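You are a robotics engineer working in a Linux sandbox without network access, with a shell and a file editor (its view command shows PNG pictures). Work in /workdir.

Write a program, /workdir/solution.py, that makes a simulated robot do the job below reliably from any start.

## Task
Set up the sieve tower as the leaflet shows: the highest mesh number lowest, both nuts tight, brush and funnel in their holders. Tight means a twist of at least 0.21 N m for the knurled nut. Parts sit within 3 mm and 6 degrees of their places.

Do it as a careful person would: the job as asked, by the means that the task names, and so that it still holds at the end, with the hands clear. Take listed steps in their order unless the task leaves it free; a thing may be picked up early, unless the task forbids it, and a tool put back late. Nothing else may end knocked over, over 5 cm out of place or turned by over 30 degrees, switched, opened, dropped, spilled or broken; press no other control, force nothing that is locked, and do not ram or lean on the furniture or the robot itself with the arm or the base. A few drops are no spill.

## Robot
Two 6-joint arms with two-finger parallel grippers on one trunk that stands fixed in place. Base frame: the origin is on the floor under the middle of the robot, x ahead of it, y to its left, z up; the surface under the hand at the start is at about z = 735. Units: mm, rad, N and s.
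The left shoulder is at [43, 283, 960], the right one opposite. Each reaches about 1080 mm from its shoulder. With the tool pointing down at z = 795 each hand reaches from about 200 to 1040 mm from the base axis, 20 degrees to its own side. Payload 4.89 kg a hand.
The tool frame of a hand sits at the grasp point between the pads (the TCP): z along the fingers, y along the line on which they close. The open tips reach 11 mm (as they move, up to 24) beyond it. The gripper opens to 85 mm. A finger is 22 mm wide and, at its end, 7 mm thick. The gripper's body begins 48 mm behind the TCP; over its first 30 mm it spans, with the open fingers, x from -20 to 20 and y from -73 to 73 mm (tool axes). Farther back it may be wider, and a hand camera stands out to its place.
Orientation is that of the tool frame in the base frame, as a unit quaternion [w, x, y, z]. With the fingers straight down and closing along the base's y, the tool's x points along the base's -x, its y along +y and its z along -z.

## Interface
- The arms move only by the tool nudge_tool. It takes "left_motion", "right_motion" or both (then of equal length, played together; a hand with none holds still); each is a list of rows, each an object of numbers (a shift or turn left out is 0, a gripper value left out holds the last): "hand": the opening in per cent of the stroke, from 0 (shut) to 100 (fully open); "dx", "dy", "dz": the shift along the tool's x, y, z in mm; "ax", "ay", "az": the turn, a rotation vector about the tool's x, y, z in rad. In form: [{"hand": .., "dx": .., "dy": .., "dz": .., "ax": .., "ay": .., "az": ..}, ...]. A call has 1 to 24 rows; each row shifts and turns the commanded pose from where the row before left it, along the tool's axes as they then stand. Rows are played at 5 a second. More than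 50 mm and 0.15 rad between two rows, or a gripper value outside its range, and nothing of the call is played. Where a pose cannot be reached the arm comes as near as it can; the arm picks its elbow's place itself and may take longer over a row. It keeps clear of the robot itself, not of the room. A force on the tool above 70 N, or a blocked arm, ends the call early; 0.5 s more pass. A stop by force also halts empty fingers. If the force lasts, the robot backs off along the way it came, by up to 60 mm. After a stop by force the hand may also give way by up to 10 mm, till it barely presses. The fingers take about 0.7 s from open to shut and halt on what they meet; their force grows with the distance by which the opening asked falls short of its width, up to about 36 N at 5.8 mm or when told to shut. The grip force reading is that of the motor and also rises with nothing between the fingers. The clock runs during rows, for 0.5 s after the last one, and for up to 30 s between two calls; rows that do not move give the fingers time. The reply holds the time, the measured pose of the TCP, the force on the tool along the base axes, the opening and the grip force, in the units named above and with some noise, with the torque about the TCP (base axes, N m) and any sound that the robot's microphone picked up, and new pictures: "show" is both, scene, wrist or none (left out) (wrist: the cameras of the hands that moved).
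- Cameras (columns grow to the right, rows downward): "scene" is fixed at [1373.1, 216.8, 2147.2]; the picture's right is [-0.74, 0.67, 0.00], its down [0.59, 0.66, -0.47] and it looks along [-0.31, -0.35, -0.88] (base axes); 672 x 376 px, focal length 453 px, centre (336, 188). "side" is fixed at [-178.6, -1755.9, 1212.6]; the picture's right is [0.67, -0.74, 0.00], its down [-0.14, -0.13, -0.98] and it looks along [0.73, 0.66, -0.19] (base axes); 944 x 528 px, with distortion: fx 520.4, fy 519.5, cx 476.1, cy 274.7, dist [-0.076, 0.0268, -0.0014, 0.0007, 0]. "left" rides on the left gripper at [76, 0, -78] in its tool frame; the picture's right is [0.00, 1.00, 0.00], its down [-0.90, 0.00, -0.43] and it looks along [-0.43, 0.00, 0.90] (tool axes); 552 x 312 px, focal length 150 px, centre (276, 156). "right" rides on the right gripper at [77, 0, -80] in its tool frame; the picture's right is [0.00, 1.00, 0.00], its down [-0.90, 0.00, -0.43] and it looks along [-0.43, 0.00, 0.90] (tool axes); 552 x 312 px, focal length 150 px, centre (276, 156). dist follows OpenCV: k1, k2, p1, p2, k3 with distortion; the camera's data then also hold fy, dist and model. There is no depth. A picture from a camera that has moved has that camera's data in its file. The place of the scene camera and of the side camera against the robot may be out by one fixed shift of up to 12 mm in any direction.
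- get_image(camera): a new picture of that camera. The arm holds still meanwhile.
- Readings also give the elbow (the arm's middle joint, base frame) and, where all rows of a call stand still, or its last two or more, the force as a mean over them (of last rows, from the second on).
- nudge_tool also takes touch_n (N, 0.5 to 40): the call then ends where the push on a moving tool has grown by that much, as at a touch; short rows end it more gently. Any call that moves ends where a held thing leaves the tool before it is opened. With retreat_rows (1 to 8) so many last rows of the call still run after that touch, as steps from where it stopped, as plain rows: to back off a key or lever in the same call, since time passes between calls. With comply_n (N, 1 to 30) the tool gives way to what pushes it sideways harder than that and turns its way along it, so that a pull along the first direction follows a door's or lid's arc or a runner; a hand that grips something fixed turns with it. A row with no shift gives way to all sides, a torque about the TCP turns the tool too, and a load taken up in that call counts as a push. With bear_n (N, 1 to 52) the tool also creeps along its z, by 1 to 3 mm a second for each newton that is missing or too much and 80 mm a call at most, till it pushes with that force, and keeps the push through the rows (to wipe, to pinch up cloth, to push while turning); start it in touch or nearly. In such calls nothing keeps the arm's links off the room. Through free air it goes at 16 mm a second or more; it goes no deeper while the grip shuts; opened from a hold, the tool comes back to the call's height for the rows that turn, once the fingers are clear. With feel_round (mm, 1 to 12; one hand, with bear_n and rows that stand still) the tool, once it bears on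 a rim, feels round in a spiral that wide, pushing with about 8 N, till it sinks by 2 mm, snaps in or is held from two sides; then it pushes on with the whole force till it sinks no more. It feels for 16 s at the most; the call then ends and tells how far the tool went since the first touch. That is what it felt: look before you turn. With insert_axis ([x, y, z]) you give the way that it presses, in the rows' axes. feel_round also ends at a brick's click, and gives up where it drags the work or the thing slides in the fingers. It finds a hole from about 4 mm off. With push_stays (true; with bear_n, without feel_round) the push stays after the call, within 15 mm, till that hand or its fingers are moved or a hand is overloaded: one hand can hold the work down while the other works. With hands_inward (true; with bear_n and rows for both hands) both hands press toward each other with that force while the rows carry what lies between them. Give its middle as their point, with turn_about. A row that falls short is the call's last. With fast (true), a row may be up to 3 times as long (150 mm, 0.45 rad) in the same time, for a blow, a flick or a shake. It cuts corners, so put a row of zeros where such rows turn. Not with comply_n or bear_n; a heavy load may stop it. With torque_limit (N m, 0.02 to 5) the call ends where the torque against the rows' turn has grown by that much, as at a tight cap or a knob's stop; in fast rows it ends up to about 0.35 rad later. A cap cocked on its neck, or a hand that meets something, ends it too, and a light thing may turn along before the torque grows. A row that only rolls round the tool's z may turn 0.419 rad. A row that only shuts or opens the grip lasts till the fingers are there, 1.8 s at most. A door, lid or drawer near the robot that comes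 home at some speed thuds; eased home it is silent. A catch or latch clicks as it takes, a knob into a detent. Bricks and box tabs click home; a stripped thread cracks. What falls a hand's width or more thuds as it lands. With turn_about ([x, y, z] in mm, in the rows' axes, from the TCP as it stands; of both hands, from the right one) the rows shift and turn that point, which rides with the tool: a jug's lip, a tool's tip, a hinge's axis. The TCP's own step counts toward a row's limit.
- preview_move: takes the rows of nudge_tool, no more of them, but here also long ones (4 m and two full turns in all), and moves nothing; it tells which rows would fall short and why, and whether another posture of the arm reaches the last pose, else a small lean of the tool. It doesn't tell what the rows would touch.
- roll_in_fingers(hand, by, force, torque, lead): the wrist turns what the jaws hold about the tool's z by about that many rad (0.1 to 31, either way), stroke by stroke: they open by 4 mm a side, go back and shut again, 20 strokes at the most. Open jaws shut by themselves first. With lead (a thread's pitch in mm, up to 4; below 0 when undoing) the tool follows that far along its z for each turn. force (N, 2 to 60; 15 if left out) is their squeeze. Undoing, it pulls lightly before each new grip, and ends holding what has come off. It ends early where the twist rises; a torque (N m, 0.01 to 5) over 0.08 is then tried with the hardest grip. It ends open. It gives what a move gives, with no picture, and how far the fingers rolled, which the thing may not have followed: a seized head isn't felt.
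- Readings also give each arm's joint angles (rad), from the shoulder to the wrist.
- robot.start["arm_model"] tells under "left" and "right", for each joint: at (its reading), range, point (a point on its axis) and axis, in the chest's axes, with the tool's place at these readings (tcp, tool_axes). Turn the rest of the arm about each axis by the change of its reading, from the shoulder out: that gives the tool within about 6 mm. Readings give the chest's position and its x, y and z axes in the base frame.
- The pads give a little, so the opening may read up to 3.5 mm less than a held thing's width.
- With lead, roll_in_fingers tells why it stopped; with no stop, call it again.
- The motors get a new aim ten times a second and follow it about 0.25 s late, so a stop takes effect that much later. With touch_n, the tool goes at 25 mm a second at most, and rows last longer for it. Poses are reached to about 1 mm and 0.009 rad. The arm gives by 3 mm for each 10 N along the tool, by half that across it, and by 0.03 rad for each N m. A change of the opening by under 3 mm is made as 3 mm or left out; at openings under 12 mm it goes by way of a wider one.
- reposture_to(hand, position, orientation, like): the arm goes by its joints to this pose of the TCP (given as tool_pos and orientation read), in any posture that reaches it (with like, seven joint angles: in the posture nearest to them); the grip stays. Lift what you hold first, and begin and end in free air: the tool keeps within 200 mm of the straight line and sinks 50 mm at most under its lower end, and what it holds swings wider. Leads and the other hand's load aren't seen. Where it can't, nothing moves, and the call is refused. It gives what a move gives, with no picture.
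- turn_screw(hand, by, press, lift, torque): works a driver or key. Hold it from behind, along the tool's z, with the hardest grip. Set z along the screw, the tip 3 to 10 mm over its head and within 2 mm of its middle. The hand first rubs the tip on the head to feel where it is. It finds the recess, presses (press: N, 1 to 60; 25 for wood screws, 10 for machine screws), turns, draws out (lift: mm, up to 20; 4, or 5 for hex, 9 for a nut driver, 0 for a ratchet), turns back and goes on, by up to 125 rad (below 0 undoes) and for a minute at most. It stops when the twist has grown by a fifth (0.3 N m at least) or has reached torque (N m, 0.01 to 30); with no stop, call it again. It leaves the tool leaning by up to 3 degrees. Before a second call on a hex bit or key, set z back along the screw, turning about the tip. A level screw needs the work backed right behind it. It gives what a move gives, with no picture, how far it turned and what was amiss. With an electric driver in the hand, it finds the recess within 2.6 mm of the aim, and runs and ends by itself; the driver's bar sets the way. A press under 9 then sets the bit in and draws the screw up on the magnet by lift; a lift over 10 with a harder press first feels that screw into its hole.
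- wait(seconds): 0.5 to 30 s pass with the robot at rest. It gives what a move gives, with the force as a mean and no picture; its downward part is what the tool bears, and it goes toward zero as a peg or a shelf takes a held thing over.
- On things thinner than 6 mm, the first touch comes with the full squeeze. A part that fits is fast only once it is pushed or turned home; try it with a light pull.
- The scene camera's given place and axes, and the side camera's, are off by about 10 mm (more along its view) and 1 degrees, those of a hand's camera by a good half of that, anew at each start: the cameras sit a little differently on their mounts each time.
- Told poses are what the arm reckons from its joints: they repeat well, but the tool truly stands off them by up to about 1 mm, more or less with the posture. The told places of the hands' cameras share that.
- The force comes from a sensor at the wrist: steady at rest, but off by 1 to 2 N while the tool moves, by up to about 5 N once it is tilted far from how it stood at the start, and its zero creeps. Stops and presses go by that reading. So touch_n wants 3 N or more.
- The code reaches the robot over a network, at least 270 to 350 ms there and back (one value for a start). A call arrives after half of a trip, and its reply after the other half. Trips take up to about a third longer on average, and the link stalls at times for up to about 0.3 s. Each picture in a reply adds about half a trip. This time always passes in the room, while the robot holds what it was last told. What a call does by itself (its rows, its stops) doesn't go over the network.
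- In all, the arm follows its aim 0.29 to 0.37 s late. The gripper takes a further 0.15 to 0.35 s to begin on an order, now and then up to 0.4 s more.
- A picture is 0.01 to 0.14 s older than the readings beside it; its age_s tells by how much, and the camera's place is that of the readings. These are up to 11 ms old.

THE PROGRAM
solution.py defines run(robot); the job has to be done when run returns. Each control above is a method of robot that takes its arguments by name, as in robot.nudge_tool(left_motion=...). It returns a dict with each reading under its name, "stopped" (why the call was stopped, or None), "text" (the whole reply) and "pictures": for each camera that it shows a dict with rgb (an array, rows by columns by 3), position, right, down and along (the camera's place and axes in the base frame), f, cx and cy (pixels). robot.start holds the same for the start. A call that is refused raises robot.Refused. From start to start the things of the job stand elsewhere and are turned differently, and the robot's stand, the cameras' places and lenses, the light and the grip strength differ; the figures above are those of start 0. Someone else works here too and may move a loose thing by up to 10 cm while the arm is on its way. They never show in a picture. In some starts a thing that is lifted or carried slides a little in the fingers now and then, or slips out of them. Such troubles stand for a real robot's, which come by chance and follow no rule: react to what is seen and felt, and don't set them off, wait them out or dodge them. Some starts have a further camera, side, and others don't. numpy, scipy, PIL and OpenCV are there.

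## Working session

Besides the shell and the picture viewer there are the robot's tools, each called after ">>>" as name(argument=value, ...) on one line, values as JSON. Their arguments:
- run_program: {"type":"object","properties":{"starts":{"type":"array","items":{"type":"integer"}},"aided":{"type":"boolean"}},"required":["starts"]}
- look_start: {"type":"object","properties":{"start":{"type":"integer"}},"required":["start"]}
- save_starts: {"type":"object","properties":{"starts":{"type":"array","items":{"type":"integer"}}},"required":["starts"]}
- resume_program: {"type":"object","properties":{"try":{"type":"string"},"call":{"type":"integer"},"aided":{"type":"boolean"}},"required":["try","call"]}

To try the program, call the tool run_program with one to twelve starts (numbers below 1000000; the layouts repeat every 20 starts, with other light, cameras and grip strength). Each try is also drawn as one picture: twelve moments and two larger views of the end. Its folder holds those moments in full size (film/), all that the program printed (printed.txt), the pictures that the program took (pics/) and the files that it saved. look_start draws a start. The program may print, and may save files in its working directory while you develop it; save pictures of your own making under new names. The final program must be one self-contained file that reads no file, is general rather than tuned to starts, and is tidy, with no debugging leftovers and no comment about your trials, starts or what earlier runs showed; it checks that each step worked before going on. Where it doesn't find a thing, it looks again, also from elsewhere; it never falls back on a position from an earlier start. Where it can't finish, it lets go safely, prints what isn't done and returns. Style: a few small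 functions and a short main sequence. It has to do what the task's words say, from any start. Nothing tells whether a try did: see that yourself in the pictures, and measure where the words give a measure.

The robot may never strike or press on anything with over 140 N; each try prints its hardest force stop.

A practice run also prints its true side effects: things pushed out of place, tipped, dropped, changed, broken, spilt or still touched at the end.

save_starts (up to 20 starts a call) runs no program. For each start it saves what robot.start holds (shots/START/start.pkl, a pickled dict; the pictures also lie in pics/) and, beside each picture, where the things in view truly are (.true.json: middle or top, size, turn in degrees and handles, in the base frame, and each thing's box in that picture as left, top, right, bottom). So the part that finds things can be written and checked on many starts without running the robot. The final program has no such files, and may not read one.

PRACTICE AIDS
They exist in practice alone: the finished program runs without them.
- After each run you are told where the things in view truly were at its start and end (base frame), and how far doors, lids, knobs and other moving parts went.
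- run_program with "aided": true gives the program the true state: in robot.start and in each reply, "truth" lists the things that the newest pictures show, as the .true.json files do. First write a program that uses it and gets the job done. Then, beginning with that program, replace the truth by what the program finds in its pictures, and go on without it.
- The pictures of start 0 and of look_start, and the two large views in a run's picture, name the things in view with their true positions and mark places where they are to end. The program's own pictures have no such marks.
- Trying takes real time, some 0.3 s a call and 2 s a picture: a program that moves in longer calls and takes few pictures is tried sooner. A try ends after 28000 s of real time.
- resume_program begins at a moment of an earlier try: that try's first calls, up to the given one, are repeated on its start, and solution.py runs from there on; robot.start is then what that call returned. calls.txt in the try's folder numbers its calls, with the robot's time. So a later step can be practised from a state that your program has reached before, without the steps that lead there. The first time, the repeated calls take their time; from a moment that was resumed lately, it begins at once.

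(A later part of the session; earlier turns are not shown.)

```bash
cd /workdir; cat src/a_model.py src/c_arm.py
```

```text
"""Builds the sieve tower: pan, sieves, lid, clamp bar, buffers, nuts, funnel and brush.

Lengths are in mm and angles in rad. Poses are 4 x 4 matrices. Unless named otherwise they are
given in the stand's frame: its origin lies on the floor under the middle of the stand's ring,
x points away from the robot, y along the two rods to the left, z up.
"""
import contextlib
import itertools
import math
from dataclasses import dataclass, field

import cv2
import numpy as np
from numpy.linalg import inv, norm
from scipy.ndimage import maximum_filter1d
from scipy.spatial import ConvexHull
from scipy.spatial.distance import cdist
from scipy.spatial.transform import Rotation

# ---------------------------------------------------------------- the work place and the parts

TABLE_TOP, TABLE_EDGE = 735, -255
BOARD = (-201, 119, -400, 400, 735, 747)      # boxes: x from, x to, y from, y to, z from, z to
PLATE = (-78, 46, -100, 100, 747, 763)
LABEL = (-70.7, -49.2, -42.6, 42.6, 763, 763)
BAR = (-86, 86, -12, 12, 0, 10)
ROD_Y, ROD_TOP = 70, 950
HOLDER_X, HOLDER_Y, HOLDER_TOP = -56, 66, 792.5
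SOCKETS = ((4, -304.6), (77, -149.6))         # wooden, fixed to the board
WALL_Y, LEAFLET_X = 550, 150
PITCH, TWIST = 1.25, .28                      # of the nuts; the twist (N m) lies safely over the 0.21 asked for
BOARD_RGB = np.array([0.56, 0.47, 0.40])      # under neutral light


@dataclass(eq=False)
class Kind:
    profile: list         # (radius, height) round the part's own axis; None for the bar
    width: float          # between the pads
    band: tuple           # the heights between which the pads may take it
    depth: float          # how far it goes down into or over its seat
    play: float = 3       # a touch that is less than this above the seat counts as seated
    pitches: tuple = (0,)  # how the hand may lean against the axis when it sets it there
    squeeze: float = 0    # the opening that holds it, in per cent
    two_way: bool = False  # the same upside down
    floor: tuple = (0, 0)  # radius and height of the floor of its hollow
    tinted: float = 0     # the height from which it shows its own colour
    sure: float = .5      # the likeness in near pictures from which it counts as seen


PAN = Kind([(0, 0), (29.5, 0), (29.5, 25), (26.7, 25)], 59, (10, 25), 6, floor=(26.7, 4), sure=.54)
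SIEVE = Kind([(26, 0), (26, 5), (29.5, 5), (29.5, 20), (26.5, 20)], 59, (6.5, 20), 5, floor=(26.5, 5.3))
LID = Kind([(26, 0), (26, 5), (29.5, 5), (29.5, 11), (13, 11), (13, 23), (0, 23)], 26, (12.5, 23), 5,
           pitches=(0, .2, -.2))
CLAMP = Kind(None, 24, (2, 10), 37, 8, two_way=True)
BUFFER = Kind([(5, 0), (11, 0), (11, 12), (5, 12)], 22, (2, 12), 27, 2.5, squeeze=18, two_way=True, sure=.4)
NUT = Kind([(3.3, 0), (14, 0), (14, 13), (3.3, 13)], 28, (2.5, 13), 15, 10, sure=.42)
FUNNEL = Kind([(3.5, 0), (3.5, 32), (21.5, 56), (21.5, 66), (20, 66), (0, 66)], 44, (44, 66), 30, 10,
              (-.5, -.7, -.9), tinted=62, sure=.38)
BRUSH = Kind([(6, 0), (6, 76), (7.7, 95.5), (0, 95.5)], 12, (35, 70), 30, 10, (-.5, -.7, -.9), tinted=76, sure=.35)
ANY_PITCH = (0, .2, -.2, .4, -.4, .6, -.6, 1, -1, 1.57, -1.57)

# Colours: hue (degrees), saturation and brightness, each from and to.
METAL = ((-180, 360), (0, .16), (.2, 9))
RUBBER = ((-180, 360), (0, .4), (0, .3))
BRASS = ((33, 58), (.4, 1), (.15, 9))
BRISTLE = ((-30, 40), (0, .5), (0, .4))
DARK_METAL = ((-180, 360), (0, .22), (0, .7))
MESHES = {325: ((252, 325), (.2, 1), (.1, 9)),    # purple
          200: ((203, 245), (.22, 1), (.1, 9)),   # blue
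          150: ((160, 198), (.22, 1), (.1, 9)),   # teal
          100: ((80, 152), (.2, 1), (.1, 9)),     # green
          80: ((36, 62), (.4, 1), (.1, 9)),       # yellow
          60: ((13, 30), (.45, 1), (.1, 9)),      # orange
          40: ((-20, 11), (.33, 1), (.1, 9))}     # red


@dataclass(eq=False)
class Part:
    name: str
    kind: Kind
    colour: tuple
    goal: tuple           # where the middle of its foot is to end
    pose: np.ndarray = None
    placed: bool = False
    misses: list = field(default_factory=list)    # where it was looked for in vain


def parts_in_order():
    """The parts in the leaflet's order."""
    sieves = [Part(f'sieve {mesh}', SIEVE, MESHES[mesh], (0, 0, 783.5 + 15 * level))
              for level, mesh in enumerate(sorted(MESHES, reverse=True))]
    return [Part('catch pan', PAN, METAL, (0, 0, 763.5)), *sieves,
            Part('lid', LID, METAL, (0, 0, 888.5)),
            Part('clamp bar', CLAMP, METAL, (0, 0, 913)),
            Part('right buffer', BUFFER, RUBBER, (0, -ROD_Y, 923)),
            Part('left buffer', BUFFER, RUBBER, (0, ROD_Y, 923)),
            Part('right nut', NUT, BRASS, (0, -ROD_Y, 935)),
            Part('left nut', NUT, BRASS, (0, ROD_Y, 935)),
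            Part('funnel', FUNNEL, DARK_METAL, (HOLDER_X, -HOLDER_Y, 763)),
            Part('brush', BRUSH, BRISTLE, (HOLDER_X, HOLDER_Y, 763))]


class Trouble(Exception):
    """A step did not work as meant."""


# ---------------------------------------------------------------- geometry

UP = np.array([0., 0., 1.])
DOWN = np.diag([-1., 1., -1., 1.])            # the fingers down, closing along y


def frame(place=(0, 0, 0), turn=(0, 0, 0)):
    pose = np.eye(4)
    pose[:3, :3] = cv2.Rodrigues(np.array(turn, float))[0]
    pose[:3, 3] = place
    return pose


def apply(pose, points):
    return points @ pose[:3, :3].T + pose[:3, 3]


def unit(vectors):
    return vectors / (norm(vectors, axis=-1, keepdims=True) + 1e-9)


def yawed(angle):
    return frame(turn=(0, 0, angle))


def pitched(angle):
    return frame(turn=(0, angle, 0))


def around(tilt, count, arc=2 * math.pi):
    """Turns that tilt a thing alike, towards so many sides."""
    return [yawed(arc * i / count) @ pitched(tilt) for i in range(count)]


def raised(pose, height):
    return frame(UP * height) @ pose


def tilt_of(pose):
    return math.acos(min(1, max(-1, pose[2, 2])))


def inside(box, points, margin=0):
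    x, y = points[..., 0], points[..., 1]
    return (x > box[0] - margin) & (x < box[1] + margin) & (y > box[2] - margin) & (y < box[3] + margin)


def ground(points, margin=0):
    """The height of the plate, the board or the table under the points."""
    return np.where(inside(PLATE, points, margin), PLATE[5],
                    np.where(inside(BOARD, points, margin), BOARD[5], TABLE_TOP))


def corners(box):
    return np.array(list(itertools.product(box[:2], box[2:4], box[4:])), float)


def segment(a, b, count):
    """Points on a line, as rows of place and direction."""
    a, b = np.array(a, float), np.array(b, float)
    places = a + (np.arange(count)[:, None] + .5) / count * (b - a)
    return np.hstack([places, np.tile(unit(b - a), (count, 1))])


def circle(radius, centre):
    """Points on a level circle, as rows of place and direction."""
    angles = np.linspace(0, 2 * math.pi, int(10 + 1.2 * radius), endpoint=False)
    cos, sin, zero = np.cos(angles), np.sin(angles), 0 * angles
    return np.stack([centre[0] + radius * cos, centre[1] + radius * sin, centre[2] + zero, -sin, cos, zero], 1)


def box_edges(box, eye, spacing, inner=True):
    """The level edges of a box that the eye sees; without inner, only those of its outline."""
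    ends = corners(box)[[0, 4, 6, 2], :2]
    edges = []
    for a, b in zip(ends, np.roll(ends, -1, 0)):
        facing = box[4] < box[5] and (eye[:2] - a) @ [b[1] - a[1], a[0] - b[0]] > 0
        heights = [box[4]] * int(facing) + [box[5]] * int(inner or not facing)
        edges += [segment((*a, z), (*b, z), int(norm(b - a) / spacing) + 1) for z in heights]
    return np.vstack(edges)


def unhidden(kind, rows, eye):
    """The rows whose places the turned body does not hide from the eye."""
    rays = rows[:, None, :3] + np.geomspace(1.5, 70, 14)[:, None] * unit(eye - rows[:, :3])[:, None]
    radii, heights = np.transpose(kind.profile)
    out, up = norm(rays[..., :2], axis=-1), rays[..., 2]
    hollow = (out < kind.floor[0]) & (up > kind.floor[1])
    return rows[(hollow | (out > np.interp(up, heights, radii, left=0, right=0) - .4)).all(1)]


def outline(kind, eye):
    """The edges of a part that the eye sees, in the part's frame."""
    if kind.profile is None:
        return np.vstack([box_edges(BAR, eye, 6)] + [circle(5, (x, 0, BAR[5])) for x in (-ROD_Y, ROD_Y)])
    edges = [circle(r, (0, 0, z)) for r, z in [*kind.profile, kind.floor] if r]
    for (r0, z0), (r1, z1) in zip(kind.profile, kind.profile[1:]):
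        if z1 - z0 > 4:
            graze = (r0 + (r1 - r0) * (eye[2] - z0) / (z1 - z0)) / (norm(eye[:2]) + 1e-9)
            for sign in (1, -1) if abs(graze) < .9 else ():
                angle = math.atan2(eye[1], eye[0]) + sign * math.acos(graze)
                out = np.array([math.cos(angle), math.sin(angle)])
                edges.append(segment((*r0 * out, z0), (*r1 * out, z1), int((z1 - z0) / 4)))
    return unhidden(kind, np.vstack(edges), eye)


def skin(kind, eye):
    """Points on the coloured faces of a part that the eye sees, in the part's frame."""
    if kind.profile is None:
        return np.array([(x, y, BAR[5]) for x in np.linspace(-80, 80, 7) for y in (-7, 7)])
    rows = np.vstack([circle((r0 + r1) / 2, (0, 0, (z0 + z1) / 2))[::2]
                      for (r0, z0), (r1, z1) in zip(kind.profile, kind.profile[1:]) if z0 >= kind.tinted])
    seen = unhidden(kind, rows, eye)
    return (seen if len(seen) else rows)[:, :3]


def hull(kind):
    """Points that enclose a part, in its frame."""
    if kind.profile is None:
        return np.array(list(itertools.product(np.linspace(BAR[0], BAR[1], 13), BAR[2:4], BAR[4:])))
    return np.vstack([circle(r, (0, 0, z))[::2, :3] for r, z in kind.profile])


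def middle(kind):
    return UP * hull(kind)[:, 2].max() / 2


def flipped(kind):
    """The turn that sets a part on its head in the same place."""
    return frame(2 * middle(kind)) @ pitched(math.pi)


def goal_of(part):
    return frame(part.goal) @ yawed(math.pi / 2 * (part.kind is CLAMP))


def centre_of(part):
    return apply(part.pose, middle(part.kind))


def stand_edges(eye, detail):
    edges = [box_edges(PLATE, eye, 10), box_edges(BOARD, eye, 20, inner=False)]
    if detail:
        edges += [box_edges(LABEL, eye, 7), circle(34, (0, 0, 768.5))]
        edges += [circle(r, (HOLDER_X, y, HOLDER_TOP)) for r, y in ((10.5, HOLDER_Y), (9.3, -HOLDER_Y))]
    return np.vstack(edges)


def tip_reach(opening):
    """How far the finger tips stand beyond the TCP."""
    return 24.2 - 13 * (max(opening - 10, 0) / 75) ** 2.2


def gripper_blocks(opening):
    """The corners of the blocks that the fingers and the body fill in the tool frame, the pads first."""
    half, tip = opening / 2, tip_reach(opening)
    cuts = [(11, half, half + 7, tip), (11, half, half + 9, tip - 28), (15, half, half + 27, tip - 44),
            (20, min(half, 25), 65 + opening / 10, -62), (20, 0, 66, -85)]      # x, y from, y to, z
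    fingers = [[(sx * x, side * y, z) for x, *ys, z in pair for sx in (1, -1) for y in ys]
               for pair in zip(cuts, cuts[1:]) for side in (1, -1)]
    return np.array(fingers + [corners((-21, 21, -40, 40, -80, -48))])

# ---------------------------------------------------------------- the arms

def angles_of(tool):
    """The lean (a level rotation vector) and the yaw that together turn DOWN into the tool's pose."""
    lean = unit(np.cross(tool[:3, 2], UP)) * tilt_of(tool @ DOWN)
    level = frame(turn=-lean) @ tool @ DOWN
    return np.array([*lean[:2], math.atan2(level[1, 0], level[0, 0])])


def between(start, end, step):
    """Tool poses from start to end, at most step apart. The wrist never winds past half a turn."""
    a, b = (np.r_[pose[:3, 3], angles_of(pose)] for pose in (start, end))
    count = int(max(norm((b - a)[:3]) / step, norm((b - a)[3:]) / .1)) + 2
    return [frame(v[:3], (*v[3:5], 0)) @ yawed(v[5]) @ DOWN for v in np.linspace(a, b, count)]


def change_between(start, end):
    """The shift and the turn from one pose to another, in the axes of the first."""
    change = inv(start) @ end
    return np.r_[change[:3, 3], Rotation.from_matrix(change[:3, :3]).as_rotvec()]


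def aimed(place, yaw=0, pitch=0):
    return frame(place) @ yawed(yaw) @ pitched(pitch) @ DOWN


class Arm:
    """One arm, with its own reckoning of where the stand is and how its camera sits."""

    def __init__(self, robot, name, side):
        self.robot, self.name, self.side, self.reply = robot, name, side, robot.start
        self.shoulder = np.add(robot.start['chest position'], robot.start['arm_model'][name]['point'][0])
        self.stand, self.mount, self.balance = np.eye(4), np.zeros(6), np.ones(3)
        self.part, self.held = None, None     # what it holds, and its pose in the tool frame
        self.failures = []                    # the tool's poses at which the present step went wrong

    @property
    def pose(self):
        turn = Rotation.from_quat(np.roll(self.reply[f'{self.name}_orientation'], -1))
        return inv(self.stand) @ frame(self.reply[f'{self.name}_tool_pos'], turn.as_rotvec())

    @property
    def opening(self):
        return self.reply[f'{self.name}_gripper_width']

    def wrist(self, tool):
        """Where the three wrist joints would be, and how far the arm would stretch."""
        shoulder, last = apply(inv(self.stand), self.shoulder), apply(tool, -242 * UP)
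        x, y, _ = last - shoulder
        heading = math.atan2(y, x) + self.side * math.asin(min(1, 134 / math.hypot(x, y)))
        outward = self.side * np.array([-math.sin(heading), math.cos(heading), 0])
        second = last + 100 * self.side * unit(np.cross(outward, tool[:3, 2]))
        first = second + 127 * outward
        return np.array([first, second, last]), norm(first - shoulder)

    def reaches(self, tool):
        return 170 < self.wrist(tool)[1] < 808

    def within_reach(self, tool):
        """The pose, drawn towards the shoulder as far as need be."""
        inward = unit((apply(inv(self.stand), self.shoulder) - tool[:3, 3]) * [1, 1, 0])
        poses = (frame(inward * shift) @ tool for shift in range(0, 400, 10))
        return next((pose for pose in poses if self.reaches(pose)), tool)

    def play(self, rows, **options):
        """Plays the rows. Tells whether a touch ended them."""
        for first in range(0, len(rows), 24):
            self.reply = self.robot.nudge_tool(**{f'{self.name}_motion': rows[first:first + 24]}, **options)
            stop = self.reply['stopped']
            if stop and any(word in stop for word in ('left the tool', 'passed its limit', 'blocked')):
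                raise Trouble(stop)
            if stop:
                return True
        return False

    def move(self, target, step=45, **options):
        path = between(self.pose, target, step)
        return self.play([dict(zip(('dx', 'dy', 'dz', 'ax', 'ay', 'az'), change_between(a, b).tolist()))
                          for a, b in zip(path, path[1:])], **options)

    def ease(self, target, step=12):
        """Moves slowly and stops at a touch. One touch may be the sensor's error; a second is not."""
        if all(self.move(target, size, touch_n=5) for size in (step, 4)):
            raise Trouble('something is in the way')

    def settle(self, target):
        """Takes out what a move left of its error."""
        for _ in range(4):
            error = change_between(self.pose, target)
            if norm(error[:3]) < .35 and norm(error[3:]) < .003:
                break
            self.move(target, 5)
        if norm(change_between(self.pose, target)[:3]) > 2:
            raise Trouble('the hand did not get where it was sent')

    def open(self, width):
        self.play([{'hand': min(100, width / .85)}])
        self.part = None

    def look(self):
        return View(self, self.robot.get_image(camera=self.name)['pictures'][self.name])


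# ---------------------------------------------------------------- keeping clear of things

CAMERA = np.array([77, 0, -80])
CAMERA_AND_WRIST = [corners(box) for box in ((20, 100, -22, 22, -110, -58), (-50, -20, -22, 22, -105, -72),
                                             (-40, 40, -40, 40, -240, -85))]
FIXTURES = np.vstack(
    [circle(8 if z < 915 else 4, (0, y, z))[::2] for y in (-ROD_Y, ROD_Y) for z in np.arange(ROD_TOP, 765, -12.3)]
    + [circle(10.5, (HOLDER_X, y, z)) for y in (-HOLDER_Y, HOLDER_Y) for z in (777, HOLDER_TOP)]
    + [circle(13, (*place, z)) for place in SOCKETS for z in (761, 775)])[:, :3]


def room_gap(points):
    """How far the points are from the ground, the wall and the leaning leaflet."""
    x, y, z = np.moveaxis(points, -1, 0)
    return np.min([z - ground(points), WALL_Y - y, (LEAFLET_X - x) * .87 + (z - TABLE_TOP) * .5], 0)


class Space:
    """Tells how near an arm's hand, and what it holds, would come to the parts and the fixtures."""

    def __init__(self, arm, parts, opening, load=()):
        self.arm, self.opening = arm, opening
        self.points = np.vstack([FIXTURES] + [apply(p.pose, hull(p.kind)) for p in parts if p.pose is not None])
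        self.blocks = np.array([*gripper_blocks(opening), *CAMERA_AND_WRIST, *load])
        self.faces = np.array([ConvexHull(block).equations for block in self.blocks], np.float32)
        self.slack = np.r_[.5, .5, np.full(len(self.blocks) - 2, 4), 75, 60, 60]

    def gaps(self, tool):
        """The room that is left round each block of the hand and each wrist joint."""
        local, joints = apply(inv(tool), self.points).astype(np.float32), self.arm.wrist(tool)[0]
        local = local[norm(local[:, :2], axis=1) < 140]
        to_points = (self.faces[..., :3] @ local.T + self.faces[..., 3:]).max(1).min(1, initial=99)
        return np.r_[np.minimum(to_points, room_gap(apply(tool, self.blocks)).min(1)),
                     np.minimum(cdist(joints, self.points).min(1), room_gap(joints))] - self.slack

    def strain(self, tool):
        """How awkward it is to come straight down to this pose; infinite where it cannot be done."""
        *lean, yaw = angles_of(tool)
        top = max(1000 * inside(PLATE, tool[:3, 3], 10) - tool[2, 3], 35)
        if (abs(yaw) > 2.15 or norm(lean) > 1.15 or abs(tool[2, 1]) > .2 or self.arm.side * tool[1, 3] < -130
                or not self.arm.reaches(raised(tool, top))):
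            return math.inf
        gaps = np.min([self.gaps(raised(tool, height)) for height in (0, 20, 50, 90, 140)], 0)
        if gaps.min() < 0:
            return math.inf
        repeats = sum(norm((tool - old)[:2, 3]) < 25 and norm((tool - old)[:3, :3]) < .5 for old in self.arm.failures)
        return ((np.maximum(14 - gaps, 0) ** 2).sum() / 40 + abs(yaw) + 6 * norm(lean) + 15 * abs(tool[2, 1])
                + 8 * repeats)

    def cover(self, tool, place):
        """How much taller things stand in the way when the hand's camera looks at the place."""
        rays = self.points[self.points[:, 2] > place[2] + 25] - place
        return max(0, 20 - norm(np.cross(rays, unit(apply(tool, CAMERA) - place)), axis=1).min(initial=20)) / 2

    def clear_height(self, tool, lowest):
        """The least height at which the hand passes safely here."""
        for height in np.arange(lowest, 1130, 30):
            if self.gaps(raised(tool, height - tool[2, 3])).min() > 12:
                return height
        return max(lowest, 1040)
```

```bash
cd /workdir; cat src/b_vision.py; cat dev/debug.py; cat dev/exp3.py dev/exp1.py
```

```text
# ---------------------------------------------------------------- pictures

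STILL = np.zeros((1, 3))


class View:
    """A picture of a hand's camera, prepared for comparing it with outlines and colours."""

    def __init__(self, arm, picture):
        self.arm, self.rgb = arm, picture['rgb'].astype(np.float32) / 255
        self.focus, self.centre = picture['f'], np.array([picture['cx'], picture['cy']]) - .5
        axes = Rotation.from_matrix(np.stack([picture[k] for k in ('right', 'down', 'along')], 1))
        self.told = frame(picture['position'], axes.as_rotvec())
        self.lab = cv2.GaussianBlur(cv2.cvtColor(self.rgb, cv2.COLOR_RGB2Lab), (0, 0), .6)
        self.free = np.ones(self.rgb.shape[:2], np.float32)
        for block in gripper_blocks(arm.opening):
            covered = self.pixels(apply(inv(self.pose) @ arm.pose, block))
            cv2.fillConvexPoly(self.free, cv2.convexHull(covered.round().astype(np.int32)), 0)
        self.free = cv2.erode(self.free, np.ones((5, 5)))
        dx, dy = (cv2.Sobel(self.lab, cv2.CV_32F, i, 1 - i, scale=1 / 8) for i in (1, 0))
        xx, xy, yy = ((a * b).sum(2) for a, b in ((dx, dx), (dx, dy), (dy, dy)))
        self.grain = np.dstack([(yy - xx) / (xx + yy + 4), -2 * xy / (xx + yy + 4), np.ones_like(xx)])
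        self.grain *= self.free[..., None]
        self.masks = {}

    @property
    def pose(self):
        return inv(self.arm.stand) @ self.told @ mount_frame(self.arm.mount)

    def pixels(self, points):
        """Where points of the camera's frame lie in the picture."""
        return self.centre + self.focus * points[..., :2] / np.maximum(points[..., 2:], 1)

    def strokes(self, to_camera, edges):
        """The edges' pixels and their directions in the picture."""
        pixels = self.pixels(apply(to_camera, edges[:, :3]))
        return pixels, unit(self.pixels(apply(to_camera, edges[:, :3] + edges[:, 3:] / 10)) - pixels)

    def under(self, image, points, shifts):
        """The image's values at the points, for each of their shifts."""
        points, shifts = apply(inv(self.pose), points), shifts @ self.pose[:3, :3]
        return sample(image, self.pixels(points.astype(np.float32) + shifts.astype(np.float32)[:, None]))

    def mask(self, colour):
        """For each pixel: whether it has the colour, and whether it is clear of the hand."""
        if colour not in self.masks:
            hsv = cv2.cvtColor(self.rgb * self.arm.balance.astype(np.float32), cv2.COLOR_RGB2HSV)
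            hsv[..., 0] = (hsv[..., 0] + 30) % 360 - 30
            low, high = np.transpose(colour)
            self.masks[colour] = np.dstack([((hsv >= low) & (hsv <= high)).all(2) * self.free, self.free])
        return self.masks[colour]


def mount_frame(mount):
    return frame(mount[:3], mount[3:] / 150)


def sample(image, pixels):
    flat = pixels.reshape(len(pixels), -1, 2).astype(np.float32)
    return cv2.remap(image, flat, None, cv2.INTER_LINEAR).reshape(pixels.shape[:-1] + image.shape[2:])


def nearest_edges(view, pixels, directions, reach):
    """Seeks across each stroke for the picture's edge. Gives its pixel, the normal and a weight."""
    normals = directions[:, ::-1] * [1, -1]
    steps = np.arange(-reach - 1, reach + 1.1, .5)
    across = pixels[:, None] + steps[:, None] * normals[:, None]
    colours = sum(sample(view.lab, across + along * directions[:, None]) for along in (-1, 0, 1)) / 3
    slope = norm(colours[:, 2:] - colours[:, :-2], axis=2)
    before, here, after, steps = slope[:, :-2], slope[:, 1:-1], slope[:, 2:], steps[2:-2]
    peaks = here * (here >= before) * (here >= after)
    best = np.arange(len(pixels)), (peaks * np.exp(-1.4 * (steps / reach) ** 2)).argmax(1)
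    fine = (before - after)[best] / (2 * (before - 2 * here + after)[best] - 1e-9)
    found = pixels + (steps[best[1]] + np.clip(fine, -.5, .5) / 2)[:, None] * normals
    usable = (sample(view.free, pixels) > .99) & (sample(view.free, found) > .99) & (peaks[best] > 1)
    return found, normals, usable * np.minimum(peaks[best] / 6, 1)


def fit_edges(views, edges_for, to_camera, values, stiffness, reaches):
    """Adjusts values, held to their first guess by stiffness, till the edges lie on the pictures'."""
    guess, count = values, len(values)
    for reach in reaches:
        matrix, pull = np.diag(stiffness) + np.eye(count) * .02, stiffness * (values - guess)
        for view in views:
            now = to_camera(view, values)
            edges = edges_for(inv(now)[:3, 3])
            pixels, directions = view.strokes(now, edges)
            found, normals, weights = nearest_edges(view, pixels, directions, reach)
            miss = ((pixels - found) * normals).sum(1)
            weights = weights / (1 + (4 * miss / reach) ** 2) ** 1.5
            moved = [view.pixels(apply(to_camera(view, values + step), edges[:, :3])) for step in np.eye(count) / 100]
            slopes = ((np.array(moved) - pixels) * normals).sum(2) * 100
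            matrix, pull = matrix + slopes * weights @ slopes.T, pull + slopes @ (weights * miss)
        values = values - np.linalg.solve(matrix, pull)
    return values


def edge_scores(view, pose, edges, shifts=STILL):
    """For each shift of the pose: how well the picture's edges run along these, and how many are in sight."""
    x, y = view.strokes(inv(view.pose) @ pose, edges)[1].T
    grain = view.under(view.grain, apply(pose, edges[:, :3]), shifts)
    return np.stack([(grain[..., 0] * (x * x - y * y) + grain[..., 1] * 2 * x * y).mean(1), grain[..., 2].mean(1)])


def likeness(part, views, pose, shifts=STILL):
    """For each shift of the pose: how much the pictures look like the part, up to about 1."""
    eyes = [(inv(pose) @ view.pose)[:3, 3] for view in views]
    coloured, seen = sum(view.under(view.mask(part.colour), apply(pose, skin(part.kind, eye)), shifts).mean(1).T
                         for view, eye in zip(views, eyes))
    enough = min(len(views), 2.5) * .6
    scores = np.minimum(.15 + 2 * coloured / np.maximum(seen, enough / 2), 1)
    worth = scores >= min(.5, scores.max())
    along, seen = sum(edge_scores(view, pose, outline(part.kind, eye), shifts[worth]) for view, eye in zip(views, eyes))
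    scores[worth] *= along / np.maximum(seen, enough)
    return scores * worth


def exactness(part, views, pose):
    """Like likeness for one pose, but stricter: only edges that lie on the outline count."""
    hits = seen = 0
    for view in views:
        pixels, directions = view.strokes(inv(view.pose) @ pose, outline(part.kind, (inv(pose) @ view.pose)[:3, 3]))
        found, _, weights = nearest_edges(view, pixels, directions, 1.5)
        hits += np.mean(np.sqrt(weights) * np.exp(-(norm(found - pixels, axis=1) / .8) ** 2))
        seen += np.mean(sample(view.free, pixels))
    return hits / max(seen, .4)


def merit(part, views, pose):
    return exactness(part, views, pose) + likeness(part, views, pose)[0] / 2


# How stiffly a fit holds the part's shifts and turns, each along and about its own x, y and z.
LOOSE, LEVEL = (0, 0, .02, .02, .02, 0), (0, 0, 1e6, 1e6, 1e6, 0)
ON_ROD, IN_HAND = (0, 0, .02, 1e6, 1e6, 0), (.1, 1e6, .1, 1e6, 3, 1e6)


def refined(part, views, pose, stiffness=LOOSE, reaches=(4, 3, 2.5, 2, 1.5, 1.5)):
    """The pose, shifted and turned in the part's own frame till it fits the pictures."""
    centre, stiffness = frame(middle(part.kind)), np.array(stiffness, float)
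    stiffness[3] += 1e6 * (part.kind is CLAMP)
    about, back = pose @ centre, inv(centre)
    cameras = {view: inv(view.pose) @ about for view in views}
    change = lambda values: frame(values[:3], values[3:] / 30) @ back
    values = fit_edges(views, lambda eye: outline(part.kind, eye), lambda view, v: cameras[view] @ change(v),
                       np.zeros(6), stiffness, reaches)
    return about @ change(values)


def resting_turns(kind):
    """The ways a part may lie: first the usual ones, then the others."""
    if kind is CLAMP:
        return around(0, 48, math.pi), around(.1, 72)
    if kind in (FUNNEL, BRUSH):
        return around(0, 1), around(1.25 if kind is FUNNEL else 1.55, 36) + around(math.pi, 1)
    if kind in (BUFFER, NUT):
        return around(0, 1), around(.7, 4) + around(math.pi / 2, 8, math.pi)
    return around(0, 1), around(.43, 8) + around(math.pi, 1) + around(math.pi / 2, 12)


def candidates(part, views, turns, centres, half, step, others=(), keep=4):
    """The likeliest poses of the part, resting in one of the turns, in squares round the centres."""
    grid = np.array(list(itertools.product(np.arange(-half, half + 1, step), repeat=2)), float)
    found, body = [], hull(part.kind)
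    for turn, centre in itertools.product(turns, centres):
        turn = turn @ frame(-middle(part.kind))
        turned = apply(turn, body)
        lowest = turned[:, 2].min()
        foot = turned[turned[:, 2] < lowest + 1, :2].mean(0)
        pose = frame((*centre, BOARD[5] - lowest)) @ turn
        shifts = np.column_stack([grid, ground(grid + centre + foot) - BOARD[5]])
        scores = likeness(part, views, pose, shifts)
        for place, radius in others:
            scores[norm(grid + centre - place, axis=1) < radius] = -1
        found.append((scores.max(), frame(shifts[scores.argmax()]) @ pose))
    return [refined(part, views, pose, LEVEL if abs(pose[2, 2]) > .999 else LOOSE)
            for _, pose in sorted(found, key=lambda f: -f[0])[:keep]]


def oddness(kind, pose):
    """How many things speak against a loose part resting like this."""
    points = apply(pose, hull(kind))
    gap = (points[:, 2] - ground(points, -2)).min()
    leans, on_step = .02 < tilt_of(pose) < 1.2, np.ptp(ground(points, 2)) > 0
    return sum([abs(gap) > 3.5, leans and not on_step, tilt_of(pose) > 2.6, leans and tilt_of(pose) < .2])


def examine(part, views, centre):
    """The pose near the centre that explains the pictures best."""
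    usual, unusual = resting_turns(part.kind)
    poses = candidates(part, views, usual, [centre], 16, 2) + candidates(part, views, unusual, [centre], 16, 2, keep=7)
    return max(poses, key=lambda pose: merit(part, views, pose) - .12 * oddness(part.kind, pose)
               - .03 * (tilt_of(pose) > .02))


def examine_goal(part, views):
    """The pose in its seat, or caught above it, that explains the pictures best."""
    goal, across = goal_of(part), range(-16, 17, 2)
    shifts = np.array(list(itertools.product(across, across, range(0, int(part.kind.depth) + 9, 2))), float)
    starts = [shifts[likeness(part, views, goal, shifts).argmax()]] + [UP * height for height in (0, 4, 8, 12)]
    stiffness = ON_ROD if part.kind in (BUFFER, NUT) else LOOSE
    poses = [refined(part, views, frame(shift) @ goal, stiffness) for shift in starts]
    return max(poses, key=lambda pose: merit(part, views, pose) - .015 * min(norm(pose[:3, 3] - part.goal), 5))


def rough_stand(views):
    """The match and the pose (base frame) of the dark blue plate on the brown board."""
    xs, ys = np.arange(150, 1150, 4.), np.arange(-600, 700, 4.)
    floor = np.stack([*np.meshgrid(xs, ys, indexing='ij'), np.full((len(xs), len(ys)), 757.)], -1)
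    patch = np.stack(np.meshgrid(np.arange(-140, 101, 4.), np.arange(-180, 181, 4.), [0], indexing='ij'), -1)[:, :, 0]
    best = 0, None
    for view in views:
        pixels = view.pixels(apply(inv(view.told), floor))
        yellowness = sample(view.lab[..., 2], pixels)
        for yaw in np.arange(-.4, .41, .05):
            template = np.where(inside(PLATE, apply(yawed(-yaw), patch)), -1, 1).astype(np.float32)
            _, match, _, (j, i) = cv2.minMaxLoc(cv2.matchTemplate(yellowness, template, cv2.TM_CCOEFF_NORMED))
            if match > best[0]:
                best = match, frame((xs[i] + 140, ys[j] + 180, 0), (0, 0, yaw))
    return best


def fit_stand(arm, views, with_mount):
    """Fits the stand's place, and with_mount the camera's seat too. Gives how well it then fits."""
    def change(values):
        return frame(values[:3], (0, 0, values[3] / 200))

    def to_camera(view, values):
        return inv(view.told @ mount_frame(values[4:])) @ stand @ change(values)

    stiffness = np.array([0, 0, 10, 0] + [.02] * 6 if with_mount else [0, 0, 1e6, 0] + [1e6] * 6, float)
    stand, mount, fits = arm.stand, arm.mount, []
    for dx, dy in itertools.product((0, -9, 9), repeat=2):
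        values = np.r_[dx, dy, 0, 0, mount]
        for detail, reaches in ((False, (9, 8, 7, 6, 5, 4, 3)), (True, (3, 2, 2, 1.5, 1.5))):
            values = fit_edges(views, lambda eye: stand_edges(eye, detail), to_camera, values, stiffness, reaches)
        arm.stand, arm.mount = stand @ change(values), values[4:]
        fits.append((np.mean([stand_likeness(view) for view in views]), arm.stand, arm.mount))
    quality, arm.stand, arm.mount = max(fits, key=lambda fit: fit[0])
    return quality


def stand_likeness(view):
    edges = np.vstack([box_edges(box, view.pose[:3, 3], 6) for box in (PLATE, LABEL)])
    along, seen = edge_scores(view, np.eye(4), edges)[:, 0]
    return along / max(seen, .3)


def white_balance(views):
    """The gains that give the board its known colour."""
    spots = np.array(list(itertools.product(range(-190, 110, 15), range(-390, 390, 15), [BOARD[5]])), float)
    colours = []
    for view in views:
        pixels = view.pixels(apply(inv(view.pose), spots[~inside(PLATE, spots, 20)]))
        colours.append(sample(view.rgb, pixels)[sample(view.free, pixels) > .99])
    return BOARD_RGB / np.median(np.vstack(colours), 0)


# ================= DEBUG (dev builds only)
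import pickle, time, functools, traceback
np.set_printoptions(precision=1, suppress=True, linewidth=200)
TN={'catch pan':'catch pan','sieve 325':'purple sieve','sieve 200':'blue sieve','sieve 150':'teal sieve','sieve 100':'green sieve','sieve 80':'yellow sieve','sieve 60':'orange sieve','sieve 40':'red sieve','lid':'sieve lid','clamp bar':'clamp bar','right buffer':'rubber buffer','left buffer':'rubber buffer','right nut':'knurled nut','left nut':'knurled nut','funnel':'powder funnel','brush':'sieve brush'}
class G: after=lambda:0; cap=6000; truth=None; log=[]; tag=''; cell=None; calls=0; t0=time.time(); stand=None; out=open('dbg.txt','w'); states={}
def P(*a): print(*a,file=G.out,flush=True)
class Proxy:
    def __init__(s,r): s.r=r; s.start=r.start; s.Refused=r.Refused
    def __getattr__(s,n):
        def f(**k):
            G.calls+=1
            if time.time()-G.t0>G.cap: raise TimeoutError('cap')
            r=getattr(s.r,n)(**k)
            if n=='get_image': G.truth=r.get('truth'); G.pic=r['pictures'][k['camera']]
            elif n=='roll_in_fingers': P('   roll',r[k['hand']+'_tool_pos'],[l for l in r['text'].split('\n') if not l.startswith(('left','right','chest'))])
            elif r['stopped'] and 'as was asked' not in r['stopped']: P('   STOP',G.calls,r['stopped'])
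            if G.tag=='seat' and ('touch_n' in k or 'bear_n' in k) and (r['stopped'] or len(k.get('left_motion') or k.get('right_motion'))<24): G.touch.append(r[G.cell.working.name+'_tool_pos'][2])
            if 'sound' in r['text'] or 'heard' in r['text']: P('   SOUND',G.calls,[l for l in r['text'].split('\n') if 'sound' in l or 'heard' in l])
            G.clock=r.get('clock',getattr(G,'clock',0)); return r
        return f
def vs(part,pose,arm=None):
    T=G.truth
    if T is None or pose is None: return ''
    T=T['things'] if isinstance(T,dict) else T; arm=arm or G.cell.working
    c=apply(arm.stand@pose,middle(part.kind)); L=[t for t in T if t['name']==TN[part.name]]
    if not L: return 'unseen'
    t=min(L,key=lambda t:norm(c-t['centre'])); return f"err {c-t['centre']} truetilt {t['tilt']}"
def desc(part,pose): return f"{apply(pose,middle(part.kind))} tilt {math.degrees(tilt_of(pose)):.0f}"
def wrap(name,before=None,after=None):
    f=globals()[name]
    def g(*a,**k):
        old=G.tag; G.tag=name
        if before: before(*a,**k)
        try: r=f(*a,**k)
        finally: G.tag=old
        if after: after(r,*a,**k)
        return r
    globals()[name]=g
_look=Arm.look
def look(s):
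    v=_look(s); v.n=len(G.log)
    G.log.append(dict(tag=G.tag,part=getattr(G,'part',''),side=s.name,pic=dict(G.pic,rgb=cv2.imencode('.png',G.pic['rgb'],[16,1])[1]),truth=G.truth,T=s.stand@s.pose,w=s.opening,stand=s.stand,mount=s.mount,balance=s.balance,held=s.held,call=G.calls))
    return v
Arm.look=look
def state(cell): return dict(arms=[(a.stand,a.mount,a.balance) for a in cell.arms],parts=[(p.pose,p.placed) for p in cell.parts],working=cell.arms.index(cell.working))
def b_install(cell,part):
    G.part=part.name; G.states[G.calls]=state(cell); P(f'== {part.name} call {G.calls} clock {G.clock:.0f} real {time.time()-G.t0:.0f}')
wrap('install',b_install)
wrap('calibrate',None,lambda r,cell,arm:P('cal',arm.name,arm.stand[:3,3],'yaw %.4f'%math.atan2(arm.stand[1,0],arm.stand[0,0]),arm.mount,arm.balance*100))
wrap('fit_stand',None,lambda r,arm,V,m:m and P('  fit_stand %.2f'%r,arm.stand[:3,3],arm.mount))
def b_fs(cell,V): G.s0=V[0].arm.stand
wrap('follow_stand',b_fs,lambda r,cell,V:np.allclose(G.s0,V[0].arm.stand) or P('  STAND moved',change_between(G.s0,V[0].arm.stand)*[1,1,1,200,200,200]))
def a_share(r,cell,views):
    for p in cell.parts:
        if not p.placed and (not getattr(G,'part','') or p.name==G.part): P('  search',p.name,desc(p,p.pose),'%.2f'%likeness(p,nearest(views,centre_of(p)),p.pose)[0])
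wrap('share_out',None,a_share)
wrap('survey',lambda cell:P('  survey',G.calls))
def a_cv(r,cell,part): G.views=r
wrap('close_views',None,a_cv)
def a_loc(r,cell,part):
    if not r: return
    V=G.views; P('  located',[v.n for v in V],V[0].arm.name,desc(part,part.pose),'like %.2f ex %.2f'%(likeness(part,V,part.pose)[0],exactness(part,V,part.pose)),vs(part,part.pose),'GOAL' if is_at_goal(part) else '')
wrap('locate',None,a_loc)
wrap('examine',None,lambda r,part,V,c: likeness(part,V,r)[0]>.4 or P('  MISS',[v.n for v in V],desc(part,r),'like %.2f'%likeness(part,V,r)[0],vs(part,r)))
wrap('examine_goal',None,lambda r,part,V: likeness(part,V,r)[0]>.4 or P('  MISS goal',[v.n for v in V],desc(part,r),'like %.2f'%likeness(part,V,r)[0],vs(part,r)))
wrap('next_move',None,lambda r,cell,part:P('  plan NONE') if r is None else P('  plan',r[1][0].name,'to',r[0][:3,3],'angles',np.degrees(angles_of(r[1][1]@r[1][2]))))
def a_pick(r,cell,part,arm,pose,grasp): P('  picked',len(G.log)-1,'w',arm.opening,'shift',(arm.pose@arm.held-pose)[:3,3],vs(part,arm.pose@arm.held,arm))
wrap('pick',None,a_pick)
wrap('measure_hold',None,lambda r,arm:P('  hold',len(G.log)-1,'w',arm.opening,'change',change_between(arm.held,r)*[1,1,1,57,57,57],vs(arm.part,arm.pose@r,arm),'angles',np.degrees(angles_of(arm.pose))))
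def b_seat(arm,kind,tool): G.c0=G.calls; G.touch=[]
wrap('seat',b_seat,lambda r,arm,kind,tool:P('  seated touches',len(G.touch),np.array(G.touch)-tool[2,3]-arm.stand[2,3],(arm.pose-tool)[:3,3],'F',arm.reply[arm.name+'_ft_force']))
wrap('let_go',lambda cell:P('  TROUBLE',G.calls,traceback.format_exc().split('\n')[-2],cell.working.pose[:3,3],'w',cell.working.opening))
wrap('drag_clear',None,lambda r,cell,part:P('  DRAGGED',desc(part,part.pose))); wrap('tighten'); wrap('find_stand')
_Cell=Cell
def Cell(robot): G.cell=_Cell(robot); return G.cell
_run=run
def run(robot):
    if RESUME:
        st=pickle.loads(RESUME); robot.start.update(robot.wait(seconds=.5)); robot.start.setdefault('arm_model',{h:{'point':[[60,420*s,0]]} for h,s in(('left',1),('right',-1))}); G.clock=0
        def prepare(cell):
            for a,v in zip(cell.arms,st['arms']): a.stand,a.mount,a.balance=map(np.array,v)
            for p,v in zip(cell.parts,st['parts']): p.pose,p.placed=(None if v[0] is None else np.array(v[0])),v[1]
            cell.working=cell.arms[st['working']]
        globals()['prepare']=prepare; _i=install; globals()['install']=lambda c,p:p.placed or _i(c,p)
    try: G.start=robot.start; _run(Proxy(robot)); G.after()
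    except Exception: P(traceback.format_exc()); print(traceback.format_exc()[-150:])
    P(f'END calls {G.calls} clock {G.clock:.0f} real {time.time()-G.t0:.0f} pics {len(G.log)} undone',[p.name for p in G.cell.parts if not p.placed])
    pickle.dump(dict(log=G.log,states=G.states),open('log.pkl','wb'))

KEYS={0:(591,222),2:(307,121),4:(399,215),5:(454,208),6:(478,259),8:(443,225),12:(588,170),19:(455,3),18:(447,18),7:(296,266),13:(377,237),17:(394,-22)}
def which():
    T=[t for l in G.log[:27] for t in (l['truth']['things'] if isinstance(l['truth'],dict) else l['truth']) if t['name']=='catch pan']
    return min(KEYS,key=lambda k:norm(np.subtract(KEYS[k],T[0]['centre'][:2])))
# after the job: how far the nut truly turns for each torque
def recheck():
    cell=G.cell
    if which() not in (0,2,4,19): return
    for nut,steps in ((cell.parts[12],[(3,.15),(3,.21),(3,.28),(3,.35),(3,.45),(3,.6)]),(cell.parts[13],[(-1.5,1),(3,.07),(3,.14),(3,.21),(3,.28)])):
        if not nut.placed: continue
        pose=goal_of(nut); arm,pose,grasp=plan(cell,nut,pose,pose,(0,)); arm.open(42); travel(cell,arm,pose@grasp); arm.settle(pose@grasp)
        def yaw():
            arm.look(); T=G.truth['things'] if isinstance(G.truth,dict) else G.truth; c=apply(arm.stand,np.array(nut.goal,float))
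            t=min((t for t in T if 'nut' in t['name']),key=lambda t:norm(c-t['centre'])); return t['yaw'],t['centre'][2]
        P('  CURVE',nut.name,'start',yaw())
        for by,torque in steps:
            arm.reply=arm.robot.roll_in_fingers(hand=arm.name,by=by,force=15,torque=torque,lead=PITCH*np.sign(by).item()); P('  CURVE',by,torque,yaw())
        arm.open(42); change_height(arm,1010)
G.after=recheck
# forced drops, to practise the recovery
DROPS={4:['brush'],19:['funnel'],5:['lid','funnel','brush'],6:['clamp bar','brush'],8:['lid','funnel'],12:['clamp bar','funnel','brush'],18:['lid','brush'],7:['funnel','brush'],13:['lid','funnel'],17:['clamp bar','brush']}
G.cap=7000; G.dropped=set(); G.left=None; _put=put; _play=Arm.play; _install3=install
def put(cell,arm,end):
    n=arm.part.name
    if n in DROPS.get(which(),[]) and n not in G.dropped: G.dropped.add(n); G.left=int(np.random.default_rng(which()*7+len(n)).integers(3,12))
    try: return _put(cell,arm,end)
    finally: G.left=None
def play(s,rows,**k):
    if G.left is not None and len(rows)>G.left:
        n,G.left=G.left,None; rows=[dict(r) for r in rows[:n+2]]; rows[max(n-2,0)]['hand']=min(100,(s.opening+14)/.85)
        _play(s,rows); _play(s,[{'hand':0}]); P('  FORCED DROP',s.pose[:3,3]); raise Trouble('the held thing left the tool')
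    if G.left is not None: G.left-=len(rows)
    return _play(s,rows,**k)
Arm.play=play
def install(cell,part):
    try: _install3(cell,part)
    except Trouble as t:
        P('  GAVE UP',t)
        if part.name not in G.dropped: raise

import glob
KEYS={16: [585.4, -266.9, 1102.2, 649.7, 246.6, 1096.5], 7: [540.3, -147.8, 1095.9, 559.4, 394.7, 1024.4], 4: [667.3, -265.0, 1010.5, 639.7, 332.1, 998.4], 3: [605.6, -52.6, 1005.5, 494.2, 371.5, 1100.8], 13: [648.6, -150.6, 1043.0, 600.6, 286.8, 1095.8], 9: [569.9, -298.8, 1039.8, 695.3, 303.2, 1029.9]}
_install=install
def which(): return min(KEYS,key=lambda k:norm(np.subtract(KEYS[k],G.start['right_tool_pos']+G.start['left_tool_pos'])))
class Done(Exception): pass
def install(cell,part):
    s=which(); want={16:['clamp bar','funnel'],7:['right nut','left nut'],4:['right nut'],3:['catch pan','sieve 325','funnel'],13:['clamp bar','right buffer','left buffer'],9:['clamp bar','funnel']}[s]
    if part.name in want:
        try: _install(cell,part)
        except Done: part.placed=True
_seat=seat
def seat(arm,kind,tool):
    if kind is not NUT: return _seat(arm,kind,tool)
    z=lambda:round(arm.pose[2,3]-tool[2,3],1)
    _seat(arm,kind,tool); P('  EXP after seat',z())
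    arm.move(raised(arm.pose,-10),2,touch_n=5); P('  EXP after press',z(),arm.reply[arm.name+'_ft_force'])
    arm.play([{}, {}], bear_n=10, feel_round=3, insert_axis=(-tool[2, :3]).tolist()); P('  EXP after feel',z(),arm.reply['stopped'],arm.reply[arm.name+'_ft_force'])
    arm.move(raised(arm.pose,-10),2,touch_n=5); P('  EXP after press',z())
    p=arm.part; arm.open(44); arm.move(raised(arm.pose,60),20); arm.look(); P('  EXP truth',[t for t in G.truth if 'nut' in t['name']] if isinstance(G.truth,list) else [t for t in G.truth['things'] if 'nut' in t['name']]); p.pose=goal_of(p); raise Done
```

```bash
cd /workdir; cat dev/L.py dev/sum.py dev/ed.py dev/smoke.py dev/t10.py; ls runs | tail -40
```

```text
# offline helpers for logs of the dev build
import sys,pickle,time,types; sys.path.insert(0,'dev')
import numpy as np, cv2
np.set_printoptions(precision=2,suppress=True,linewidth=190)
exec(open('src/a_model.py').read()+open('src/b_vision.py').read()+open('src/c_arm.py').read()+open('src/d_job.py').read())
from geo import grid
TN={'catch pan':'catch pan','sieve 325':'purple sieve','sieve 200':'blue sieve','sieve 150':'teal sieve','sieve 100':'green sieve','sieve 80':'yellow sieve','sieve 60':'orange sieve','sieve 40':'red sieve','lid':'sieve lid','clamp bar':'clamp bar','right buffer':'rubber buffer','left buffer':'rubber buffer','right nut':'knurled nut','left nut':'knurled nut','funnel':'powder funnel','brush':'sieve brush'}
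PARTS={p.name:p for p in parts_in_order()}
def load(run): return pickle.load(open(f'runs/{run}/log.pkl','rb'))['log']
def view(l):
    a=types.SimpleNamespace(stand=l['stand'],mount=l['mount'],balance=l['balance'],opening=l['w'],pose=inv(l['stand'])@l['T'],held=l['held'],name=l['side'])
    v=View(a,dict(l['pic'],rgb=cv2.imdecode(l['pic']['rgb'],1))); v.l=l; return v
def things(l,name=None):
    T=l['truth']; T=T['things'] if isinstance(T,dict) else T or []
    return [t for t in T if name is None or t['name']==TN.get(name,name)]
def true_centre(l,name,near):
    L=[apply(inv(l['stand']),np.array(t['centre'],float)) for t in things(l,name)]
    return min(L,key=lambda c:norm(c-near)) if L else None
def crop(v,place,box=60,s=5,items=()):
    im=cv2.resize((v.rgb*255).astype(np.uint8),None,fx=s,fy=s,interpolation=cv2.INTER_CUBIC)
    for (kind,pose),col in zip(items,((0,255,0),(255,0,0),(0,0,255))):
        eye=(inv(pose)@v.pose)[:3,3]; e=stand_edges(eye,True) if kind is None else outline(kind,eye)
        for u in (v.pixels(apply(inv(v.pose)@pose,e[:,:3]))+.5)*s:
            if np.abs(u).max()<1e4: cv2.circle(im,(int(u[0]),int(u[1])),1,col,-1)
    m=v.pixels(apply(inv(v.pose),np.array(place,float))); a=np.clip(((m-box/2)*s).astype(int),0,[552*s-box*s,312*s-box*s])
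    return np.ascontiguousarray(im[a[1]:a[1]+box*s,a[0]:a[0]+box*s])
def cell_at(run,part_name):
    """The cell as it stood when work on the part began."""
    S=pickle.load(open(f'runs/{run}/log.pkl','rb'))['states']; names=list(PARTS); st=S[sorted(S)[names.index(part_name)]]
    r=types.SimpleNamespace(start=pickle.load(open(f"shots/{int(run.split('start')[1])%20}/start.pkl",'rb'))); cell=Cell(r)
    for a,v in zip(cell.arms,st['arms']): a.stand,a.mount,a.balance=v
    for p,v in zip(cell.parts,st['parts']): p.pose,p.placed=v
    cell.working=cell.arms[st['working']]
    return cell,cell.parts[names.index(part_name)]
import sys,re,glob
import numpy as np
for d in sys.argv[1:]:
    print('#####',d); cur=[]; 
    def flush():
        if not cur: return
        txt=''.join(cur); nut='nut' in cur[0]
        odd=len(re.findall('located',txt))!=2+nut or re.search(r'TROUBLE|MISS|SOUND|survey|Error|STAND|DRAG|truetilt [1-9]\d',txt) or re.search(r'seated touches ([5-9]|\d\d)',txt)
        for l in cur:
            m=re.search(r'err \[([^\]]*)\]',l)
            if m and np.abs(np.array(m.group(1).split(),float)).max()>2.7: odd=True
            m=re.search(r'change \[([^\]]*)\]',l)
            if m and np.abs(np.array(m.group(1).split(),float)).max()>2: odd=True
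        if odd: print(re.sub(' +',' ',txt).replace('; the commanded pose is now the measured one',''),end='')
    for l in open(d+'/dbg.txt'):
        if l.startswith('=='): flush(); cur=[l]
        elif l.startswith('END'): flush(); cur=[]; print(l,end='')
        elif cur: cur.append(l)
        elif l.startswith('cal') or re.search('Error|TROUBLE|STOP',l) or ('search' in l and (float(l.split()[-1])<.45)): print(re.sub(' +',' ',l),end='')
    flush()
def ed(f,*pairs):
    s=open('/workdir/src/'+f if '/' not in f else f).read()
    for a,b in zip(pairs[::2],pairs[1::2]):
        assert s.count(a)==1,(f,s.count(a),a)
        s=s.replace(a,b)
    open('/workdir/src/'+f if '/' not in f else f,'w').write(s)
def cut(f,a,b,new):
    p='/workdir/src/'+f if '/' not in f else f; s=open(p).read(); i=s.index(a); j=s.index(b,i+1) if b else len(s)
    open(p,'w').write(s[:i]+new+s[j:])
# runs solution.py against a kinematic stand-in that shows a log's pictures in order (only to catch programming errors)
import sys,pickle,os,numpy as np,cv2
from scipy.spatial.transform import Rotation as R
run,last=sys.argv[1],int(sys.argv[2]); L=pickle.load(open(f'/workdir/runs/{run}/log.pkl','rb'))['log']
class Robot:
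    class Refused(Exception): pass
    def __init__(s):
        s.start=pickle.load(open(f"/workdir/shots/{int(run.split('start')[1])%20}/start.pkl",'rb')); s.r=dict(s.start,stopped=None,text=''); s.n=0
    def nudge_tool(s,**k):
        for h in ('left','right'):
            for row in k.get(h+'_motion',[]):
                q=R.from_quat(np.roll(s.r[h+'_orientation'],-1)); g=lambda *a:[row.get(x,0) for x in a]
                s.r[h+'_tool_pos']=list(s.r[h+'_tool_pos']+q.apply(g('dx','dy','dz'))); s.r[h+'_orientation']=list(np.roll((q*R.from_rotvec(g('ax','ay','az'))).as_quat(),1))
                if 'hand' in row: s.r[h+'_gripper_width']=max(row['hand']*.85,58.5 if row['hand']==0 else 0)
        return dict(s.r)
    def wait(s,**k): return dict(s.r)
    def roll_in_fingers(s,**k): return dict(s.r,text='rose to the torque')
    def get_image(s,camera):
        if s.n>last: raise KeyboardInterrupt
        l=L[s.n]; s.n+=1; return dict(s.r,truth=l['truth'],pictures={camera:dict(l['pic'],rgb=cv2.imdecode(l['pic']['rgb'],1))})
src=open('/workdir/solution.py').read(); os.makedirs('/tmp/smoke',exist_ok=True); os.chdir('/tmp/smoke'); import types; m=types.ModuleType('sol'); sys.modules['sol']=m; exec(src,m.__dict__)
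if len(sys.argv)>3: exec(sys.argv[3],m.__dict__)
try: m.run(Robot())
except KeyboardInterrupt: print('reached picture',last)
# planner on dropped parts
exec(open('/workdir/dev/L.py').read())
rng=np.random.default_rng(int(sys.argv[2]))
for name,turn in {'b':[('brush',1.55)],'f':[('funnel',1.25),('funnel',math.pi)],'l':[('lid',math.pi),('lid',2.4),('sieve 40',math.pi),('sieve 40',math.pi/2),('catch pan',math.pi)]}[sys.argv[1]]:
  for k in range(int(sys.argv[3])):
    cell,part=cell_at('018_start%d'%rng.choice([21,23,27,31,33]),name)
    while True:
        side=1 if 'sieve' in name or 'pan' in name else -1
        spot=np.array([rng.uniform(-180,100),side*rng.uniform(0,370),0]); pose=frame(spot)@yawed(rng.uniform(0,6.28))@pitched(turn)@frame(-middle(part.kind)); f=apply(pose,hull(part.kind))
        pose=raised(pose,747-f[:,2].min()); f=apply(pose,hull(part.kind))
        if inside(BOARD,f).all() and not inside(PLATE,f).any() and cdist(f,Space(cell.arms[0],cell.besides(part),85).points).min()>6: break
    part.pose=pose; txt=f'{name} {spot[:2].round()} axis {pose[:3,2].round(1)}'; t=time.time()
    for j in range(4):
        m=next_move(cell,part)
        if not m: txt+=' NONE'; break
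        end,(arm,pose,grasp)=m; sp=Space(arm,cell.besides(part),part.kind.width+16); s2,e=easiest_hold(sp,part.kind,end,grasp); A=np.degrees(angles_of(pose@grasp)); B=np.degrees(angles_of(e@grasp))
        txt+=f" {arm.name[0]}({norm(A[:2]):.0f},{A[2]:.0f} rise {(off_ground(pose@grasp,part.kind)-pose@grasp)[2,3]:.0f})>({norm(B[:2]):.0f},{B[2]:.0f}) t{math.degrees(tilt_of(end)):.0f}"; part.pose=end
        if np.allclose(end,goal_of(part)): txt+=' GOAL'; break
        if .5<tilt_of(end)<.9: part.pose=frame((*centre_of(part)[:2],747))
    print(txt,'%.0fs'%(time.time()-t),flush=True)
013_start4
014_start4
015_start2
015_start4
016_start0
016_start11
016_start13
016_start14
016_start16
016_start7
017_start13
017_start16
017_start3
017_start4
017_start7
017_start9
018_start21
018_start23
018_start27
018_start29
018_start30
018_start31
018_start33
018_start34
018_start35
018_start36
018_start37
018_start38
020_start40
020_start42
020_start44
020_start45
020_start46
020_start47
020_start48
020_start52
020_start53
020_start57
020_start58
020_start59
```

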